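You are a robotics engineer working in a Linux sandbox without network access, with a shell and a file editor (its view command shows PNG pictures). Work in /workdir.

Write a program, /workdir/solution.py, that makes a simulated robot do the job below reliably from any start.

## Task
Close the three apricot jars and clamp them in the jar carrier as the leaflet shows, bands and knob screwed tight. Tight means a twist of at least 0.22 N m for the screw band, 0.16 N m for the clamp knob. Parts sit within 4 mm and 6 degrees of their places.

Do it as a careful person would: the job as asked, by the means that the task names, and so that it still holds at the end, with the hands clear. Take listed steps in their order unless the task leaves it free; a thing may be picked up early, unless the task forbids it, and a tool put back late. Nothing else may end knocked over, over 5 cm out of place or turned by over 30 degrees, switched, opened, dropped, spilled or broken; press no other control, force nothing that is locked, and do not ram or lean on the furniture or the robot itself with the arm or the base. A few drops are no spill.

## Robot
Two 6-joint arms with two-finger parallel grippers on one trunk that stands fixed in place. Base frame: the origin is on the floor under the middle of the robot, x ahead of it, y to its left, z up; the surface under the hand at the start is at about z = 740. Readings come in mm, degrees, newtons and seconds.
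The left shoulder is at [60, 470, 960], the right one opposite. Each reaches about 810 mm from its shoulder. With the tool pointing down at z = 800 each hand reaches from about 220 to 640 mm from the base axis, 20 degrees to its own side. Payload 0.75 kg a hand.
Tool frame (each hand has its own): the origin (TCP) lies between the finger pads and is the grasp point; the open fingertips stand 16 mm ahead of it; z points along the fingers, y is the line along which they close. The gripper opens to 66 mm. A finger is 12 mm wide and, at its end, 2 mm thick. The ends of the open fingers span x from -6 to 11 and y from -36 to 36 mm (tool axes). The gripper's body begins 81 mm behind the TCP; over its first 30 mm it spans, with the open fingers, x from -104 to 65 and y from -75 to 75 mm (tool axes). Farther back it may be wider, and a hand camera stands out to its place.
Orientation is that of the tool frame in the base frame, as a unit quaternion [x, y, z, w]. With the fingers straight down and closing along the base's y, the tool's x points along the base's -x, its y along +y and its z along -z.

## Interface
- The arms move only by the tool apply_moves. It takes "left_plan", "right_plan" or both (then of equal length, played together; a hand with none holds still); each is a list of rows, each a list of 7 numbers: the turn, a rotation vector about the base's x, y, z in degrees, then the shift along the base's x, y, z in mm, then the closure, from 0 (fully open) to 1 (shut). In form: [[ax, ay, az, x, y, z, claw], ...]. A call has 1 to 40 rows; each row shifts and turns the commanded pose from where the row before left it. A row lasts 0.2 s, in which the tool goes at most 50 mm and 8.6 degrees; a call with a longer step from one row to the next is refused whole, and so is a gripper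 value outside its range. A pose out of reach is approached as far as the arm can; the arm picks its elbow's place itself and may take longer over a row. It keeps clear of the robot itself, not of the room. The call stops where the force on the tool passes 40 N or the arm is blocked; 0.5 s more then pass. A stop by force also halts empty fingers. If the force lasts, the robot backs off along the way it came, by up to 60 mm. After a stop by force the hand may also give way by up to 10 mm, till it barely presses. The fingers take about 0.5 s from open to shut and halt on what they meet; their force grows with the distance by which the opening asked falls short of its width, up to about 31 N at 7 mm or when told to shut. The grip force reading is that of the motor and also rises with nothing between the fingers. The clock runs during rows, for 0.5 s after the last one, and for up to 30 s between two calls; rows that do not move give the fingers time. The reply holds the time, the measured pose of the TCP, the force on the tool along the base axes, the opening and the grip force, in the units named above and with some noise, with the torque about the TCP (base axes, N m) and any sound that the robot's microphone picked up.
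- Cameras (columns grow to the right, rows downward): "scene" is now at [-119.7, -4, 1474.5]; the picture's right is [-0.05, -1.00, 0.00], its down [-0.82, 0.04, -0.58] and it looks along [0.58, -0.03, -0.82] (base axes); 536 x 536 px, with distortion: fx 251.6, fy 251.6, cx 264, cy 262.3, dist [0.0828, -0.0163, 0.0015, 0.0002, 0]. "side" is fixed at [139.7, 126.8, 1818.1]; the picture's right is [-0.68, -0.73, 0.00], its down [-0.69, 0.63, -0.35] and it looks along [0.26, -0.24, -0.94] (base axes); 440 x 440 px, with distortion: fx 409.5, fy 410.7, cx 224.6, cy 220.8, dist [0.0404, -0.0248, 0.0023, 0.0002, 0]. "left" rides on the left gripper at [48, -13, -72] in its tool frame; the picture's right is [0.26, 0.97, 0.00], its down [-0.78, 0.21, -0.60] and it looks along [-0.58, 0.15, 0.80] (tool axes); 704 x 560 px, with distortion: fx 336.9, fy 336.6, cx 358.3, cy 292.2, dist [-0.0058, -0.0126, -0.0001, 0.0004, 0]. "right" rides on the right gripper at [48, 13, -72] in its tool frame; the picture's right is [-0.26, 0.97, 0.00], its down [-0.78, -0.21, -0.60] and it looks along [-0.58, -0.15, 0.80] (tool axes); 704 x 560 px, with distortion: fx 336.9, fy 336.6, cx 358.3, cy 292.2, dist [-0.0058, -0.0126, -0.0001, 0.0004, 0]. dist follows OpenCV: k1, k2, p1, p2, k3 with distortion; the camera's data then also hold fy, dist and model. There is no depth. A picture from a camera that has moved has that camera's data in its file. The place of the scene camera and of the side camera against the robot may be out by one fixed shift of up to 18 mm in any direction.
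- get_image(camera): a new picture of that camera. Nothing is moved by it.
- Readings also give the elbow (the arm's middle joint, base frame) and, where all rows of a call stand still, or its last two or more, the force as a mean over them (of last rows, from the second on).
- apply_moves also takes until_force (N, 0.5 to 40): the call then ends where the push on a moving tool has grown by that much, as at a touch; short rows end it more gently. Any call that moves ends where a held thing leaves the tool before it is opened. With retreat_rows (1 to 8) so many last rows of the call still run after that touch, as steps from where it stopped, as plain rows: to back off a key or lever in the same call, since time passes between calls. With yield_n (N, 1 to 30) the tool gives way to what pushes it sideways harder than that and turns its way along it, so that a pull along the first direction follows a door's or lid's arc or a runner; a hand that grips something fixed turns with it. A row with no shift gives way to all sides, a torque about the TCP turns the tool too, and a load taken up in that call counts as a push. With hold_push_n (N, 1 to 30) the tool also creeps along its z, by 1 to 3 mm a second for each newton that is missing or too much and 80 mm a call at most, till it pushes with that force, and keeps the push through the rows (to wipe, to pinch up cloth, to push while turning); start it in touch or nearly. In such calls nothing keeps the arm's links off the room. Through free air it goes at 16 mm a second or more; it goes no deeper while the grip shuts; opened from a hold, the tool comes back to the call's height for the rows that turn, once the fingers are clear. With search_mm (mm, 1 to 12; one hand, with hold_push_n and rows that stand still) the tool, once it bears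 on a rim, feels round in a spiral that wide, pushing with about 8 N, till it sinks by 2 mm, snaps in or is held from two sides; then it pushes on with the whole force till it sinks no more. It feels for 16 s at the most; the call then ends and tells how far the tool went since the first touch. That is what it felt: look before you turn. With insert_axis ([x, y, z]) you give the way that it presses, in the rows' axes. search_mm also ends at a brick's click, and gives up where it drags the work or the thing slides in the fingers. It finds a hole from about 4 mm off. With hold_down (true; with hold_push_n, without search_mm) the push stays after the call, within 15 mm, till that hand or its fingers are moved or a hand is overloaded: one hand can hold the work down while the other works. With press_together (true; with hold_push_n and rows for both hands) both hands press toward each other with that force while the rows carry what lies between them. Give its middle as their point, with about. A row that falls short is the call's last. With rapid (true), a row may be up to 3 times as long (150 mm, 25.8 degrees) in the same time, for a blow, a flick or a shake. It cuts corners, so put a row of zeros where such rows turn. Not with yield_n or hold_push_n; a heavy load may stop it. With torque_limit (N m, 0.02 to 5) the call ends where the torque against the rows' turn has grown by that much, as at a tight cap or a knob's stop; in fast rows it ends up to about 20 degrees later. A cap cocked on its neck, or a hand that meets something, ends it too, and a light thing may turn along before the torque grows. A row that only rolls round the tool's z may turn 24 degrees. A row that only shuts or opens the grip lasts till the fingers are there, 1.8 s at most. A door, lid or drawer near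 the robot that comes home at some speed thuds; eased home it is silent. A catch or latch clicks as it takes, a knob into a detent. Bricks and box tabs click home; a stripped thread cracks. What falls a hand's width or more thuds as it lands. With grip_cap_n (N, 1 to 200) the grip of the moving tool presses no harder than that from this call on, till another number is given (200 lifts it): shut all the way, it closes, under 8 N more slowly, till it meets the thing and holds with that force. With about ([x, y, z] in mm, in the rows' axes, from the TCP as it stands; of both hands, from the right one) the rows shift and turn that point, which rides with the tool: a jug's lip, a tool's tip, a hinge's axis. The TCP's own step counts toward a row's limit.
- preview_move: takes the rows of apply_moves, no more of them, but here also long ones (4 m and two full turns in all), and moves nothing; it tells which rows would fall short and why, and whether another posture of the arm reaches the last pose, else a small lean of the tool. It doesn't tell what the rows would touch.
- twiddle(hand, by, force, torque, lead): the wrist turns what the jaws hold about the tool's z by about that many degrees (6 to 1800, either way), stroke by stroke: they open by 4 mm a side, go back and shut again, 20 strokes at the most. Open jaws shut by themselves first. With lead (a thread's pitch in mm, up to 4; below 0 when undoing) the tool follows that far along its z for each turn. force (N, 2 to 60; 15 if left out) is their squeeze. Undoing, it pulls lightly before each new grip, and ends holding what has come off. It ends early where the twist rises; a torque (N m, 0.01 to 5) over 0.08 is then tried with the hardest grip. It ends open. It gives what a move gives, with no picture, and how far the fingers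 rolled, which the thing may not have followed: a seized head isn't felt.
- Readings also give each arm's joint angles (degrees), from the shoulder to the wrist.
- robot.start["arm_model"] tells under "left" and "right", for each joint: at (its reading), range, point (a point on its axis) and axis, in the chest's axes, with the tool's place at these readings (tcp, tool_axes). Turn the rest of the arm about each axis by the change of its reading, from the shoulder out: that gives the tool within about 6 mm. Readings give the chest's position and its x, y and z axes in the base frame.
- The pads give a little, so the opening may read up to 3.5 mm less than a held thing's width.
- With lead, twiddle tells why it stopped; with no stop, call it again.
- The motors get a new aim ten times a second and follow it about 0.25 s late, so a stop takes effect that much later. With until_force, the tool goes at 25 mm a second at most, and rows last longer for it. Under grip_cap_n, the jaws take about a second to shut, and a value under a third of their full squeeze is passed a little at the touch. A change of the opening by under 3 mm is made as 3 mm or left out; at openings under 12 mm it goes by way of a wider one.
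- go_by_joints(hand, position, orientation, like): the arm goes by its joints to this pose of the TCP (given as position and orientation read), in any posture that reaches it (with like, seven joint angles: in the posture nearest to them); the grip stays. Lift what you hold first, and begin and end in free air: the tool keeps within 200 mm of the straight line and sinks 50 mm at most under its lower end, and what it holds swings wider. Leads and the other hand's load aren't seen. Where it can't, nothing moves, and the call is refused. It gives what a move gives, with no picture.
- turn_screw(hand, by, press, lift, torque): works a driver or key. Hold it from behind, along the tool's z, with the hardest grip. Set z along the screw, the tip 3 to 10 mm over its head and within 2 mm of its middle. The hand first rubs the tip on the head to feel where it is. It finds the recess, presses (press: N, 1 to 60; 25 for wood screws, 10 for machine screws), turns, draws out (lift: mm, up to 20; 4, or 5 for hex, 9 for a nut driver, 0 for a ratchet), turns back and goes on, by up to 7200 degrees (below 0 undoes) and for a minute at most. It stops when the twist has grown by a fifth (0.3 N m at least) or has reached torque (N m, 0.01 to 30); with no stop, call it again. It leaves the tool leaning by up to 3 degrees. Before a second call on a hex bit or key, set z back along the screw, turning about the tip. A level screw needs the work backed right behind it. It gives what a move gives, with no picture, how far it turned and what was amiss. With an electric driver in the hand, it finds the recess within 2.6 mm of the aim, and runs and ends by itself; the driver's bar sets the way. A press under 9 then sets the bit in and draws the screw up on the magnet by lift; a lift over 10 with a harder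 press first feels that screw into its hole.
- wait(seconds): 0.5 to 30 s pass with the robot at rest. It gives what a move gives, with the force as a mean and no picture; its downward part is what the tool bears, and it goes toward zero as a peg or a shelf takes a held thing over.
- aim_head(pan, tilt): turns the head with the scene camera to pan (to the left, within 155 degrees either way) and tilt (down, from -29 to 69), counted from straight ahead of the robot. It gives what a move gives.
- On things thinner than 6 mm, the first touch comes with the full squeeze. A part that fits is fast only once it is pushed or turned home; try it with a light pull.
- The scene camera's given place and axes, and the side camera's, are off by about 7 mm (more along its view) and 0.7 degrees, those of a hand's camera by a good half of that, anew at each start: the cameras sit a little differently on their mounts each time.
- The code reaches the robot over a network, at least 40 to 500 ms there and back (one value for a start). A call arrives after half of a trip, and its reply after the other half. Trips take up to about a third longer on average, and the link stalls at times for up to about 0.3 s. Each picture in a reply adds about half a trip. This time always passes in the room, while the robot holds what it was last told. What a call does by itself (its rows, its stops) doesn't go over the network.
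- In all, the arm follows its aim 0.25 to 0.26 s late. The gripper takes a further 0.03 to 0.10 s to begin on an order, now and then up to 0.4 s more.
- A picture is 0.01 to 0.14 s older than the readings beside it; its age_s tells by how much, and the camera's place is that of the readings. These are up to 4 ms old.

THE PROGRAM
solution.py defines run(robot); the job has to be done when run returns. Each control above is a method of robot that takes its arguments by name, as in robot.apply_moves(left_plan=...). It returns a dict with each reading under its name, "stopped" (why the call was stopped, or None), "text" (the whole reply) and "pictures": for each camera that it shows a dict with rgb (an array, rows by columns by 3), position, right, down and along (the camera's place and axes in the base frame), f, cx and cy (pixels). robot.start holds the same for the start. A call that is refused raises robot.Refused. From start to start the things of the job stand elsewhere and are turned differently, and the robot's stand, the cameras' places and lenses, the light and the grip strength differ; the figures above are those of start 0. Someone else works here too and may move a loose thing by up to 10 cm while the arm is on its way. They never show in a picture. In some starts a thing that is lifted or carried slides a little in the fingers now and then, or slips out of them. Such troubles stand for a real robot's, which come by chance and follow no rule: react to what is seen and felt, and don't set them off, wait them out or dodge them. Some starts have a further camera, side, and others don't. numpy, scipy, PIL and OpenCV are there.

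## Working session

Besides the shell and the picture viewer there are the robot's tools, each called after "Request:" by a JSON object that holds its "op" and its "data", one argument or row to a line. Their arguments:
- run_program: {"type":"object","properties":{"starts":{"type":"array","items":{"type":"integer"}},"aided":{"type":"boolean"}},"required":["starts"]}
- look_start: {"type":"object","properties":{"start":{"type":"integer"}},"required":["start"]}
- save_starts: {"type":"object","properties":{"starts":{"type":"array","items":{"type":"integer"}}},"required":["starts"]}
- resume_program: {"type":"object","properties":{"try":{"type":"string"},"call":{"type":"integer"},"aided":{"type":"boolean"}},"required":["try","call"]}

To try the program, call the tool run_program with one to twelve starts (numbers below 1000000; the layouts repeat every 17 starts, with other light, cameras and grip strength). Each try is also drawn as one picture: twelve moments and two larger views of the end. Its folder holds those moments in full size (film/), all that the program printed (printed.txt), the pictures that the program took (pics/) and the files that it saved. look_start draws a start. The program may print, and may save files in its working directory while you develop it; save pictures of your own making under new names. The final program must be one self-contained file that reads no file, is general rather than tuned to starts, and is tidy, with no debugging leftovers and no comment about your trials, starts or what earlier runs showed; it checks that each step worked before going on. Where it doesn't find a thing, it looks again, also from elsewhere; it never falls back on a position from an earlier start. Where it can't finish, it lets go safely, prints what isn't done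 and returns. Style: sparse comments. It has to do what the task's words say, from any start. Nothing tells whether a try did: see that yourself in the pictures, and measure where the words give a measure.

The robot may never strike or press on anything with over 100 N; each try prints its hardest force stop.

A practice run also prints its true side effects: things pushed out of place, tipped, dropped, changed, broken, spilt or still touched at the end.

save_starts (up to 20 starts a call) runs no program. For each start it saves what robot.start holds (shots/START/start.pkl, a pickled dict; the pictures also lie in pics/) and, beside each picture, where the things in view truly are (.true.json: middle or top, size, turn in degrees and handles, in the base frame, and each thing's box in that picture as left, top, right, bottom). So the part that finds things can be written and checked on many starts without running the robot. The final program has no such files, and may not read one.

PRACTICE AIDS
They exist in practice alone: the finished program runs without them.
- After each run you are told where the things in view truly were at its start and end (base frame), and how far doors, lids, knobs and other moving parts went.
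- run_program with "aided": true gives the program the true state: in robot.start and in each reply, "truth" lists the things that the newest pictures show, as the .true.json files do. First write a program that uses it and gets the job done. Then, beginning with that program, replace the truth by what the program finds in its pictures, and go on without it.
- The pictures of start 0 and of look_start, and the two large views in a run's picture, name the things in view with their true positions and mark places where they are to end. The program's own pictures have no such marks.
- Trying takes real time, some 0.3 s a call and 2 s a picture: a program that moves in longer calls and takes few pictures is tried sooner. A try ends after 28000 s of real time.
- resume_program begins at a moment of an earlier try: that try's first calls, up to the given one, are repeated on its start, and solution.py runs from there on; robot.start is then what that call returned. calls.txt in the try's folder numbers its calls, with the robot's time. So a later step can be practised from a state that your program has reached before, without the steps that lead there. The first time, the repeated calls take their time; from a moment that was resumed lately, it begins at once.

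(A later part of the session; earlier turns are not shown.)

Request:
{"op": "run_program", "data": {
  "starts": [150,151,152,153,154,155,156,157,158,159,160,161]
}}

```text
start 150: the program ran to its end; ended at 2259 s after 1123 calls; force stops 0; side effects: none; picture: runs/075_start150/film.png
truly, at the start (base frame, mm): jar carrier middle [559.0, -11.0, 806.0], turned -103.0 degrees; apricot jar middle [391.0, -85.0, 785.0], turned -47.0 degrees; sealing lid middle [499.0, -173.0, 746.0], turned 112.0 degrees; apricot jar middle [589.0, 389.0, 785.0], turned -162.0 degrees; sealing lid middle [544.0, -261.0, 746.0], turned -89.0 degrees; apricot jar middle [320.0, 151.0, 785.0], turned 135.0 degrees; sealing lid middle [544.0, -496.0, 746.0], turned 141.0 degrees; clamp star middle [529.0, 229.0, 748.0], turned -107.0 degrees; screw band middle [692.0, -323.0, 750.0], turned -67.0 degrees; screw band middle [394.0, -326.0, 750.0], turned -10.0 degrees; screw band middle [673.0, -201.0, 750.0], turned 99.0 degrees; clamp knob middle [575.0, -200.0, 754.0], turned 83.0 degrees
truly, at the end (base frame, mm): jar carrier middle [304.0, -1.0, 806.0], turned -91.0 degrees; apricot jar middle [278.0, 44.0, 793.0], turned 19.0 degrees; sealing lid middle [356.0, -4.0, 838.0], turned 73.0 degrees; apricot jar middle [278.0, -46.0, 793.0], turned 74.0 degrees; sealing lid middle [279.0, -46.0, 838.0], turned -66.0 degrees; apricot jar middle [357.0, -3.0, 793.0], turned 176.0 degrees; sealing lid middle [279.0, 44.0, 838.0], turned -100.0 degrees; clamp star middle [320.0, -1.0, 856.0], turned -91.0 degrees; screw band middle [278.0, 44.0, 838.0], turned -104.0 degrees; screw band middle [357.0, -3.0, 838.0], turned -173.0 degrees; screw band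 middle [278.0, -46.0, 838.0], turned -4.0 degrees; clamp knob middle [304.0, -1.0, 879.0], turned 129.0 degrees
The jars are closed and clamped.

start 151: the program ran to its end; ended at 1752 s after 1025 calls; force stops 0; side effects: none; picture: runs/075_start151/film.png
truly, at the start (base frame, mm): jar carrier middle [523.0, 39.0, 806.0], turned -96.0 degrees; apricot jar middle [356.0, 238.0, 785.0], turned -41.0 degrees; sealing lid middle [585.0, -249.0, 746.0], turned 97.0 degrees; apricot jar middle [403.0, 387.0, 785.0], turned -146.0 degrees; sealing lid middle [345.0, 34.0, 746.0], turned 98.0 degrees; apricot jar middle [392.0, 502.0, 785.0], turned 45.0 degrees; sealing lid middle [584.0, -349.0, 746.0], turned -75.0 degrees; clamp star middle [560.0, 291.0, 748.0], turned -88.0 degrees; screw band middle [598.0, -149.0, 750.0], turned 10.0 degrees; screw band middle [426.0, -180.0, 750.0], turned 156.0 degrees; screw band middle [368.0, -346.0, 750.0], turned -63.0 degrees; clamp knob middle [675.0, -103.0, 754.0], turned 118.0 degrees
truly, at the end (base frame, mm): jar carrier middle [304.0, -4.0, 806.0], turned -91.0 degrees; apricot jar middle [277.0, -48.0, 793.0], turned -129.0 degrees; sealing lid middle [277.0, -47.0, 838.0], turned 129.0 degrees; apricot jar middle [279.0, 42.0, 793.0], turned 165.0 degrees; sealing lid middle [357.0, -5.0, 838.0], turned 147.0 degrees; apricot jar middle [356.0, -6.0, 793.0], turned 32.0 degrees; sealing lid middle [278.0, 43.0, 838.0], turned 30.0 degrees; clamp star middle [320.0, -4.0, 856.0], turned -92.0 degrees; screw band middle [279.0, 42.0, 838.0], turned -29.0 degrees; screw band middle [356.0, -6.0, 838.0], turned -22.0 degrees; screw band middle [277.0, -48.0, 838.0], turned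 -155.0 degrees; clamp knob middle [304.0, -4.0, 879.0], turned 162.0 degrees
setting on band 3: no band was found
The jars are closed and clamped.

start 152: the program ran to its end; ended at 2234 s after 1067 calls; force stops 0; side effects: none; picture: runs/075_start152/film.png
truly, at the start (base frame, mm): jar carrier middle [392.0, 41.0, 806.0], turned 31.0 degrees; apricot jar middle [648.0, 174.0, 785.0], turned 48.0 degrees; sealing lid middle [647.0, -217.0, 746.0], turned 65.0 degrees; apricot jar middle [470.0, 274.0, 785.0], turned 1.0 degrees; sealing lid middle [647.0, -336.0, 746.0], turned -169.0 degrees; apricot jar middle [265.0, 211.0, 785.0], turned 169.0 degrees; sealing lid middle [346.0, -147.0, 746.0], turned 161.0 degrees; clamp star middle [563.0, 442.0, 748.0], turned 31.0 degrees; screw band middle [324.0, -276.0, 750.0], turned -166.0 degrees; screw band middle [414.0, -274.0, 750.0], turned -62.0 degrees; screw band middle [602.0, -103.0, 750.0], turned 162.0 degrees; clamp knob middle [550.0, 21.0, 754.0], turned -1.0 degrees
truly, at the end (base frame, mm): jar carrier middle [298.0, 4.0, 806.0], turned 30.0 degrees; apricot jar middle [273.0, -40.0, 793.0], turned -55.0 degrees; sealing lid middle [274.0, -40.0, 838.0], turned 91.0 degrees; apricot jar middle [271.0, 49.0, 793.0], turned -36.0 degrees; sealing lid middle [271.0, 50.0, 838.0], turned -65.0 degrees; apricot jar middle [349.0, 4.0, 793.0], turned -154.0 degrees; sealing lid middle [350.0, 5.0, 838.0], turned 101.0 degrees; clamp star middle [290.0, 18.0, 856.0], turned 31.0 degrees; screw band middle [349.0, 4.0, 838.0], turned 22.0 degrees; screw band middle [271.0, 49.0, 838.0], turned -100.0 degrees; screw band middle [273.0, -40.0, 838.0], turned 47.0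 degrees; clamp knob middle [298.0, 4.0, 879.0], turned -9.0 degrees
The jars are closed and clamped.

start 153: the program ran to its end; ended at 2139 s after 990 calls; force stops 0; side effects: none; picture: runs/075_start153/film.png
truly, at the start (base frame, mm): jar carrier middle [488.0, -92.0, 806.0], turned -84.0 degrees; apricot jar middle [564.0, -260.0, 785.0], turned -97.0 degrees; sealing lid middle [640.0, -57.0, 746.0], turned -25.0 degrees; apricot jar middle [448.0, 80.0, 785.0], turned -76.0 degrees; sealing lid middle [265.0, -424.0, 746.0], turned -162.0 degrees; apricot jar middle [380.0, 371.0, 785.0], turned 120.0 degrees; sealing lid middle [738.0, -308.0, 746.0], turned 24.0 degrees; clamp star middle [528.0, 243.0, 748.0], turned 94.0 degrees; screw band middle [475.0, -589.0, 750.0], turned -55.0 degrees; screw band middle [331.0, -330.0, 750.0], turned 1.0 degrees; screw band middle [544.0, -344.0, 750.0], turned -71.0 degrees; clamp knob middle [454.0, -345.0, 754.0], turned -42.0 degrees
truly, at the end (base frame, mm): jar carrier middle [307.0, 0.0, 806.0], turned -90.0 degrees; apricot jar middle [281.0, 45.0, 793.0], turned 0.0 degrees; sealing lid middle [281.0, -43.0, 838.0], turned -3.0 degrees; apricot jar middle [281.0, -44.0, 793.0], turned -151.0 degrees; sealing lid middle [359.0, 2.0, 838.0], turned 179.0 degrees; apricot jar middle [359.0, 1.0, 793.0], turned 133.0 degrees; sealing lid middle [281.0, 45.0, 838.0], turned 130.0 degrees; clamp star middle [298.0, 14.0, 856.0], turned 30.0 degrees; screw band middle [281.0, 45.0, 838.0], turned -47.0 degrees; screw band middle [359.0, 1.0, 838.0], turned -162.0 degrees; screw band middle [281.0, -44.0, 838.0], turned -153.0 degrees; clamp knob middle [307.0, 0.0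, 879.0], turned 5.0 degrees
setting on jar 1: the left arm was stopped in row 7 (left hand): the held thing left the tool
The jars are closed and clamped.

start 154: the program ran to its end; ended at 2193 s after 1201 calls; force stops 0; side effects: none; picture: runs/075_start154/film.png
truly, at the start (base frame, mm): jar carrier middle [381.0, 81.0, 806.0], turned 179.0 degrees; apricot jar middle [601.0, 226.0, 785.0], turned 12.0 degrees; sealing lid middle [315.0, -170.0, 746.0], turned -38.0 degrees; apricot jar middle [589.0, 130.0, 785.0], turned 116.0 degrees; sealing lid middle [436.0, -132.0, 746.0], turned 67.0 degrees; apricot jar middle [313.0, 347.0, 785.0], turned -158.0 degrees; sealing lid middle [455.0, -387.0, 746.0], turned -39.0 degrees; clamp star middle [546.0, 546.0, 748.0], turned -45.0 degrees; screw band middle [564.0, 42.0, 750.0], turned 89.0 degrees; screw band middle [582.0, -99.0, 750.0], turned 81.0 degrees; screw band middle [555.0, -250.0, 750.0], turned 28.0 degrees; clamp knob middle [689.0, 196.0, 754.0], turned 178.0 degrees
truly, at the end (base frame, mm): jar carrier middle [305.0, 2.0, 806.0], turned 150.0 degrees; apricot jar middle [280.0, 48.0, 793.0], turned -25.0 degrees; sealing lid middle [357.0, 1.0, 838.0], turned -89.0 degrees; apricot jar middle [280.0, -43.0, 793.0], turned 27.0 degrees; sealing lid middle [280.0, -43.0, 838.0], turned 84.0 degrees; apricot jar middle [357.0, 1.0, 793.0], turned -140.0 degrees; sealing lid middle [281.0, 48.0, 838.0], turned 68.0 degrees; clamp star middle [321.0, 2.0, 856.0], turned -90.0 degrees; screw band middle [280.0, -43.0, 838.0], turned -120.0 degrees; screw band middle [280.0, 48.0, 838.0], turned 35.0 degrees; screw band middle [357.0, 1.0, 838.0], turned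 -125.0 degrees; clamp knob middle [305.0, 2.0, 879.0], turned 146.0 degrees
setting up the carrier: the carrier moved while it was measured
setting on jar 2: the left arm was stopped in row 7 (left hand): the held thing left the tool
The jars are closed and clamped.

start 155: the program ran to its end; ended at 2453 s after 1124 calls; force stops 0; side effects: none; picture: runs/075_start155/film.png
truly, at the start (base frame, mm): jar carrier middle [322.0, -8.0, 806.0], turned -107.0 degrees; apricot jar middle [558.0, 253.0, 785.0], turned -51.0 degrees; sealing lid middle [456.0, -439.0, 746.0], turned 53.0 degrees; apricot jar middle [416.0, 312.0, 785.0], turned -140.0 degrees; sealing lid middle [655.0, -175.0, 746.0], turned -157.0 degrees; apricot jar middle [520.0, 368.0, 785.0], turned -161.0 degrees; sealing lid middle [302.0, -317.0, 746.0], turned -44.0 degrees; clamp star middle [592.0, 21.0, 748.0], turned 115.0 degrees; screw band middle [539.0, -178.0, 750.0], turned 121.0 degrees; screw band middle [724.0, -322.0, 750.0], turned 127.0 degrees; screw band middle [457.0, -276.0, 750.0], turned -89.0 degrees; clamp knob middle [661.0, -418.0, 754.0], turned -81.0 degrees
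truly, at the end (base frame, mm): jar carrier middle [301.0, 0.0, 806.0], turned -90.0 degrees; apricot jar middle [276.0, -45.0, 793.0], turned -179.0 degrees; sealing lid middle [275.0, 44.0, 838.0], turned 164.0 degrees; apricot jar middle [353.0, -1.0, 793.0], turned -125.0 degrees; sealing lid middle [276.0, -45.0, 838.0], turned -157.0 degrees; apricot jar middle [275.0, 44.0, 793.0], turned 144.0 degrees; sealing lid middle [353.0, -1.0, 838.0], turned -84.0 degrees; clamp star middle [293.0, 13.0, 856.0], turned 29.0 degrees; screw band middle [275.0, 44.0, 838.0], turned 82.0 degrees; screw band middle [276.0, -45.0, 838.0], turned 20.0 degrees; screw band middle [353.0, -1.0, 838.0], turned 109.0 degrees; clamp knob middle [301.0, 0.0, 879.0], turned -17.0 degrees
setting up the carrier: the carrier moved while it was measured
The jars are closed and clamped.

start 156: the program ran to its end; ended at 1748 s after 1001 calls; force stops 0; side effects: none; picture: runs/075_start156/film.png
truly, at the start (base frame, mm): jar carrier middle [569.0, -83.0, 806.0], turned -79.0 degrees; apricot jar middle [475.0, 392.0, 785.0], turned -178.0 degrees; sealing lid middle [412.0, -369.0, 746.0], turned -148.0 degrees; apricot jar middle [459.0, 229.0, 785.0], turned -84.0 degrees; sealing lid middle [311.0, -141.0, 746.0], turned 60.0 degrees; apricot jar middle [295.0, -38.0, 785.0], turned -41.0 degrees; sealing lid middle [569.0, -285.0, 746.0], turned 6.0 degrees; clamp star middle [610.0, 176.0, 748.0], turned -87.0 degrees; screw band middle [683.0, -356.0, 750.0], turned 54.0 degrees; screw band middle [398.0, -6.0, 750.0], turned 162.0 degrees; screw band middle [595.0, -430.0, 750.0], turned -95.0 degrees; clamp knob middle [560.0, -224.0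, 754.0], turned 177.0 degrees
truly, at the end (base frame, mm): jar carrier middle [304.0, -2.0, 806.0], turned -91.0 degrees; apricot jar middle [356.0, -4.0, 793.0], turned -178.0 degrees; sealing lid middle [357.0, -4.0, 838.0], turned -175.0 degrees; apricot jar middle [278.0, -46.0, 793.0], turned 140.0 degrees; sealing lid middle [279.0, 43.0, 838.0], turned 103.0 degrees; apricot jar middle [279.0, 43.0, 793.0], turned 9.0 degrees; sealing lid middle [277.0, -45.0, 838.0], turned 0.0 degrees; clamp star middle [320.0, -2.0, 856.0], turned -91.0 degrees; screw band middle [278.0, -46.0, 838.0], turned -72.0 degrees; screw band middle [356.0, -4.0, 838.0], turned -34.0 degrees; screw band middle [279.0, 43.0, 838.0], turned -116.0 degrees; clamp knob middle [304.0, -2.0, 879.0], turned -178.0 degrees
The jars are closed and clamped.

start 157: the program ran to its end; ended at 2013 s after 1124 calls; force stops 0; side effects: none; picture: runs/075_start157/film.png
truly, at the start (base frame, mm): jar carrier middle [517.0, -49.0, 806.0], turned -90.0 degrees; apricot jar middle [354.0, 79.0, 785.0], turned 174.0 degrees; sealing lid middle [539.0, -216.0, 746.0], turned -152.0 degrees; apricot jar middle [397.0, 437.0, 785.0], turned -177.0 degrees; sealing lid middle [266.0, -298.0, 746.0], turned -37.0 degrees; apricot jar middle [389.0, 290.0, 785.0], turned 22.0 degrees; sealing lid middle [628.0, -343.0, 746.0], turned 10.0 degrees; clamp star middle [602.0, 182.0, 748.0], turned -118.0 degrees; screw band middle [363.0, -265.0, 750.0], turned 88.0 degrees; screw band middle [334.0, -4.0, 750.0], turned -178.0 degrees; screw band middle [443.0, -279.0, 750.0], turned -67.0 degrees; clamp knob middle [552.0, -417.0, 754.0], turned -14.0 degrees
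truly, at the end (base frame, mm): jar carrier middle [305.0, 0.0, 806.0], turned -90.0 degrees; apricot jar middle [278.0, -44.0, 793.0], turned 100.0 degrees; sealing lid middle [279.0, 46.0, 838.0], turned -65.0 degrees; apricot jar middle [356.0, 0.0, 793.0], turned 178.0 degrees; sealing lid middle [356.0, 0.0, 838.0], turned -88.0 degrees; apricot jar middle [278.0, 46.0, 793.0], turned -14.0 degrees; sealing lid middle [278.0, -44.0, 838.0], turned 52.0 degrees; clamp star middle [297.0, -14.0, 856.0], turned 150.0 degrees; screw band middle [278.0, -44.0, 838.0], turned -23.0 degrees; screw band middle [356.0, 0.0, 838.0], turned -13.0 degrees; screw band middle [278.0, 46.0, 838.0], turned -135.0 degrees; clamp knob middle [305.0, 0.0, 879.0], turned 51.0 degrees
setting up the carrier: the right arm was stopped in row 8 (right hand): the held thing left the tool
setting on band 2: the band is not where it was
The jars are closed and clamped.

start 158: the program ran to its end; ended at 2241 s after 1072 calls; force stops 0; side effects: none; picture: runs/075_start158/film.png
truly, at the start (base frame, mm): jar carrier middle [577.0, 112.0, 806.0], turned 66.0 degrees; apricot jar middle [337.0, 467.0, 785.0], turned -132.0 degrees; sealing lid middle [450.0, -72.0, 746.0], turned -22.0 degrees; apricot jar middle [367.0, 336.0, 785.0], turned 13.0 degrees; sealing lid middle [393.0, 185.0, 746.0], turned 74.0 degrees; apricot jar middle [283.0, 122.0, 785.0], turned 30.0 degrees; sealing lid middle [515.0, -342.0, 746.0], turned -110.0 degrees; clamp star middle [607.0, 500.0, 748.0], turned -122.0 degrees; screw band middle [608.0, -271.0, 750.0], turned 3.0 degrees; screw band middle [437.0, -222.0, 750.0], turned 125.0 degrees; screw band middle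 [287.0, -252.0, 750.0], turned -164.0 degrees; clamp knob middle [608.0, -58.0, 754.0], turned -127.0 degrees
truly, at the end (base frame, mm): jar carrier middle [302.0, -2.0, 806.0], turned 30.0 degrees; apricot jar middle [354.0, -3.0, 793.0], turned -145.0 degrees; sealing lid middle [277.0, -46.0, 838.0], turned -15.0 degrees; apricot jar middle [276.0, 43.0, 793.0], turned -85.0 degrees; sealing lid middle [354.0, -2.0, 838.0], turned 104.0 degrees; apricot jar middle [276.0, -46.0, 793.0], turned -41.0 degrees; sealing lid middle [276.0, 43.0, 838.0], turned -71.0 degrees; clamp star middle [293.0, -15.0, 856.0], turned 150.0 degrees; screw band middle [276.0, -46.0, 838.0], turned -92.0 degrees; screw band middle [276.0, 43.0, 838.0], turned -40.0 degrees; screw band middle [354.0, -3.0, 838.0], turned 12.0 degrees; clamp knob middle [302.0, -2.0, 879.0], turned -96.0 degrees
setting on lid 2: the lid is not where it was
The jars are closed and clamped.

start 159: the program ran to its end; ended at 1739 s after 992 calls; force stops 0; side effects: none; picture: runs/075_start159/film.png
truly, at the start (base frame, mm): jar carrier middle [561.0, 22.0, 806.0], turned 5.0 degrees; apricot jar middle [366.0, -20.0, 785.0], turned 44.0 degrees; sealing lid middle [458.0, -175.0, 746.0], turned -53.0 degrees; apricot jar middle [322.0, 296.0, 785.0], turned -109.0 degrees; sealing lid middle [601.0, -405.0, 746.0], turned 178.0 degrees; apricot jar middle [323.0, 117.0, 785.0], turned 144.0 degrees; sealing lid middle [500.0, -384.0, 746.0], turned -14.0 degrees; clamp star middle [563.0, 255.0, 748.0], turned 174.0 degrees; screw band middle [455.0, -299.0, 750.0], turned 158.0 degrees; screw band middle [574.0, -334.0, 750.0], turned -1.0 degrees; screw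 band middle [697.0, -123.0, 750.0], turned -162.0 degrees; clamp knob middle [548.0, -189.0, 754.0], turned 81.0 degrees
truly, at the end (base frame, mm): jar carrier middle [301.0, 3.0, 806.0], turned 29.0 degrees; apricot jar middle [352.0, 3.0, 793.0], turned -19.0 degrees; sealing lid middle [275.0, 49.0, 838.0], turned 24.0 degrees; apricot jar middle [275.0, 49.0, 793.0], turned -144.0 degrees; sealing lid middle [276.0, -41.0, 838.0], turned -119.0 degrees; apricot jar middle [275.0, -42.0, 793.0], turned 56.0 degrees; sealing lid middle [351.0, 2.0, 838.0], turned -33.0 degrees; clamp star middle [293.0, -11.0, 856.0], turned 150.0 degrees; screw band middle [352.0, 3.0, 838.0], turned 0.0 degrees; screw band middle [275.0, 49.0, 838.0], turned -31.0 degrees; screw band middle [275.0, -42.0, 838.0], turned 79.0 degrees; clamp knob middle [301.0, 3.0, 879.0], turned 126.0 degrees
The jars are closed and clamped.

start 160: the program ran to its end; ended at 2031 s after 1198 calls; force stops 0; side effects: none; picture: runs/075_start160/film.png
truly, at the start (base frame, mm): jar carrier middle [373.0, 73.0, 806.0], turned -170.0 degrees; apricot jar middle [584.0, -99.0, 785.0], turned 145.0 degrees; sealing lid middle [364.0, -316.0, 746.0], turned -46.0 degrees; apricot jar middle [520.0, 427.0, 785.0], turned -141.0 degrees; sealing lid middle [505.0, -258.0, 746.0], turned 54.0 degrees; apricot jar middle [401.0, 225.0, 785.0], turned 77.0 degrees; sealing lid middle [523.0, -477.0, 746.0], turned -85.0 degrees; clamp star middle [650.0, 139.0, 748.0], turned -177.0 degrees; screw band middle [389.0, -96.0, 750.0], turned 171.0 degrees; screw band middle [636.0, -243.0, 750.0], turned 153.0 degrees; screw band middle [529.0, -386.0, 750.0],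 turned 160.0 degrees; clamp knob middle [315.0, -166.0, 754.0], turned 117.0 degrees
truly, at the end (base frame, mm): jar carrier middle [308.0, 0.0, 806.0], turned 149.0 degrees; apricot jar middle [282.0, -44.0, 793.0], turned 167.0 degrees; sealing lid middle [361.0, -1.0, 838.0], turned -83.0 degrees; apricot jar middle [283.0, 45.0, 793.0], turned 158.0 degrees; sealing lid middle [283.0, -44.0, 838.0], turned 84.0 degrees; apricot jar middle [360.0, 0.0, 793.0], turned 106.0 degrees; sealing lid middle [283.0, 45.0, 838.0], turned 33.0 degrees; clamp star middle [300.0, -14.0, 856.0], turned 150.0 degrees; screw band middle [283.0, 45.0, 838.0], turned 109.0 degrees; screw band middle [282.0, -44.0, 838.0], turned 56.0 degrees; screw band middle [360.0, 0.0, 838.0], turned 13.0 degrees; clamp knob middle [308.0, 0.0, 879.0], turned 135.0 degrees
setting up the carrier: the carrier is not where it was
setting on the star: the left arm was stopped in row 5 (left hand): the held thing left the tool
The jars are closed and clamped.

start 161: the program ran to its end; ended at 2652 s after 1796 calls; force stops 0; side effects: none; picture: runs/075_start161/film.png
truly, at the start (base frame, mm): jar carrier middle [593.0, 33.0, 806.0], turned -142.0 degrees; apricot jar middle [314.0, 398.0, 785.0], turned -154.0 degrees; sealing lid middle [428.0, -4.0, 746.0], turned 1.0 degrees; apricot jar middle [489.0, 201.0, 785.0], turned -90.0 degrees; sealing lid middle [414.0, 86.0, 746.0], turned 103.0 degrees; apricot jar middle [422.0, 407.0, 785.0], turned 135.0 degrees; sealing lid middle [400.0, -127.0, 746.0], turned 38.0 degrees; clamp star middle [641.0, 268.0, 748.0], turned -180.0 degrees; screw band middle [611.0, -371.0, 750.0], turned 139.0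 degrees; screw band middle [503.0, -281.0, 750.0], turned 162.0 degrees; screw band middle [587.0, -274.0, 750.0], turned -175.0 degrees; clamp knob middle [415.0, -269.0, 754.0], turned -139.0 degrees
truly, at the end (base frame, mm): jar carrier middle [303.0, 2.0, 806.0], turned 151.0 degrees; apricot jar middle [356.0, 3.0, 793.0], turned -138.0 degrees; sealing lid middle [356.0, 4.0, 838.0], turned -49.0 degrees; apricot jar middle [279.0, -44.0, 793.0], turned -177.0 degrees; sealing lid middle [388.0, 226.0, 747.0], turned 152.0 degrees; apricot jar middle [278.0, 47.0, 793.0], turned 76.0 degrees; sealing lid middle [278.0, 46.0, 838.0], turned 102.0 degrees; clamp star middle [641.0, 268.0, 748.0], turned -180.0 degrees; screw band middle [611.0, -371.0, 750.0], turned 139.0 degrees; screw band middle [503.0, -281.0, 750.0], turned 162.0 degrees; screw band middle [587.0, -274.0, 750.0], turned -175.0 degrees; clamp knob middle [415.0, -269.0, 754.0], turned -139.0 degrees
setting up the carrier: the carrier moved while it was measured
setting on lid 2: the right arm was stopped in row 16 (right hand): the held thing left the tool
setting on lid 2: the lid did not go on
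setting on lid 2: the lid did not go on
setting on lid 2: the lid did not go on
setting on lid 2: the lid did not go on
setting on lid 2: the lid did not go on
Not done: setting on lid 2, setting on lid 3, setting on band 1, setting on band 2, setting on band 3, tightening band 1, tightening band 2, tightening band 3, setting on the star, setting on the knob, tightening the knob
```

```bash
cd /workdir; ls runs/075_start161 | head -30; cat runs/075_start161/printed.txt | tail -60; wc -l solution.py; ls src dev
```

```text
calls.txt
film
film.png
pics
printed.txt
solution.py
setting up the carrier: the carrier moved while it was measured
setting on lid 2: the right arm was stopped in row 16 (right hand): the held thing left the tool
setting on lid 2: the lid did not go on
setting on lid 2: the lid did not go on
setting on lid 2: the lid did not go on
setting on lid 2: the lid did not go on
setting on lid 2: the lid did not go on
Not done: setting on lid 2, setting on lid 3, setting on band 1, setting on band 2, setting on band 3, tightening band 1, tightening band 2, tightening band 3, setting on the star, setting on the knob, tightening the knob
1641 solution.py
dev:
b2.py
base.py
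coll.py
cv.py
d.py
drop.py
ds.py
ed.py
ev.py
exp2.py
exp3.py
fr.py
hook.py
jv.py
kin.py
lay.py
lint.py
log.py
mk.sh
mont.py
peek.py
peek2.py
redo.py
sd.py
sends.py
sp.py
st.py
stub.py
t1.py
t10.py
t2.py
t3.py
t4.py
t5.py
t6.py
t7.py
t8.py
t9.py
tr.py
trace.py
tune.py
vis.py
vv.py
wrap.py
x1.py
x10.py
x11.py
x12.py
x13.py
x14.py
x2.py
x20.py
x21.py
x22.py
x23.py
x24.py
x3.py
x30.py
x31.py
x32.py
x33.py
x34.py
x4.py
x40.py
x41.py
x42.py
x43.py
x44.py
x45.py
x46.py
x47.py
x48.py
x49.py
x5.py
x6.py
x7.py
x8.py
x9.py
x_common.py
y1.py
y2.py
y3.py
y4.py
y5.py
y6.py
y7.py
y8.py

src:
a_geom.py
b_rig.py
c_dots.py
d_sight.py
e_plan.py
f_job.py
```

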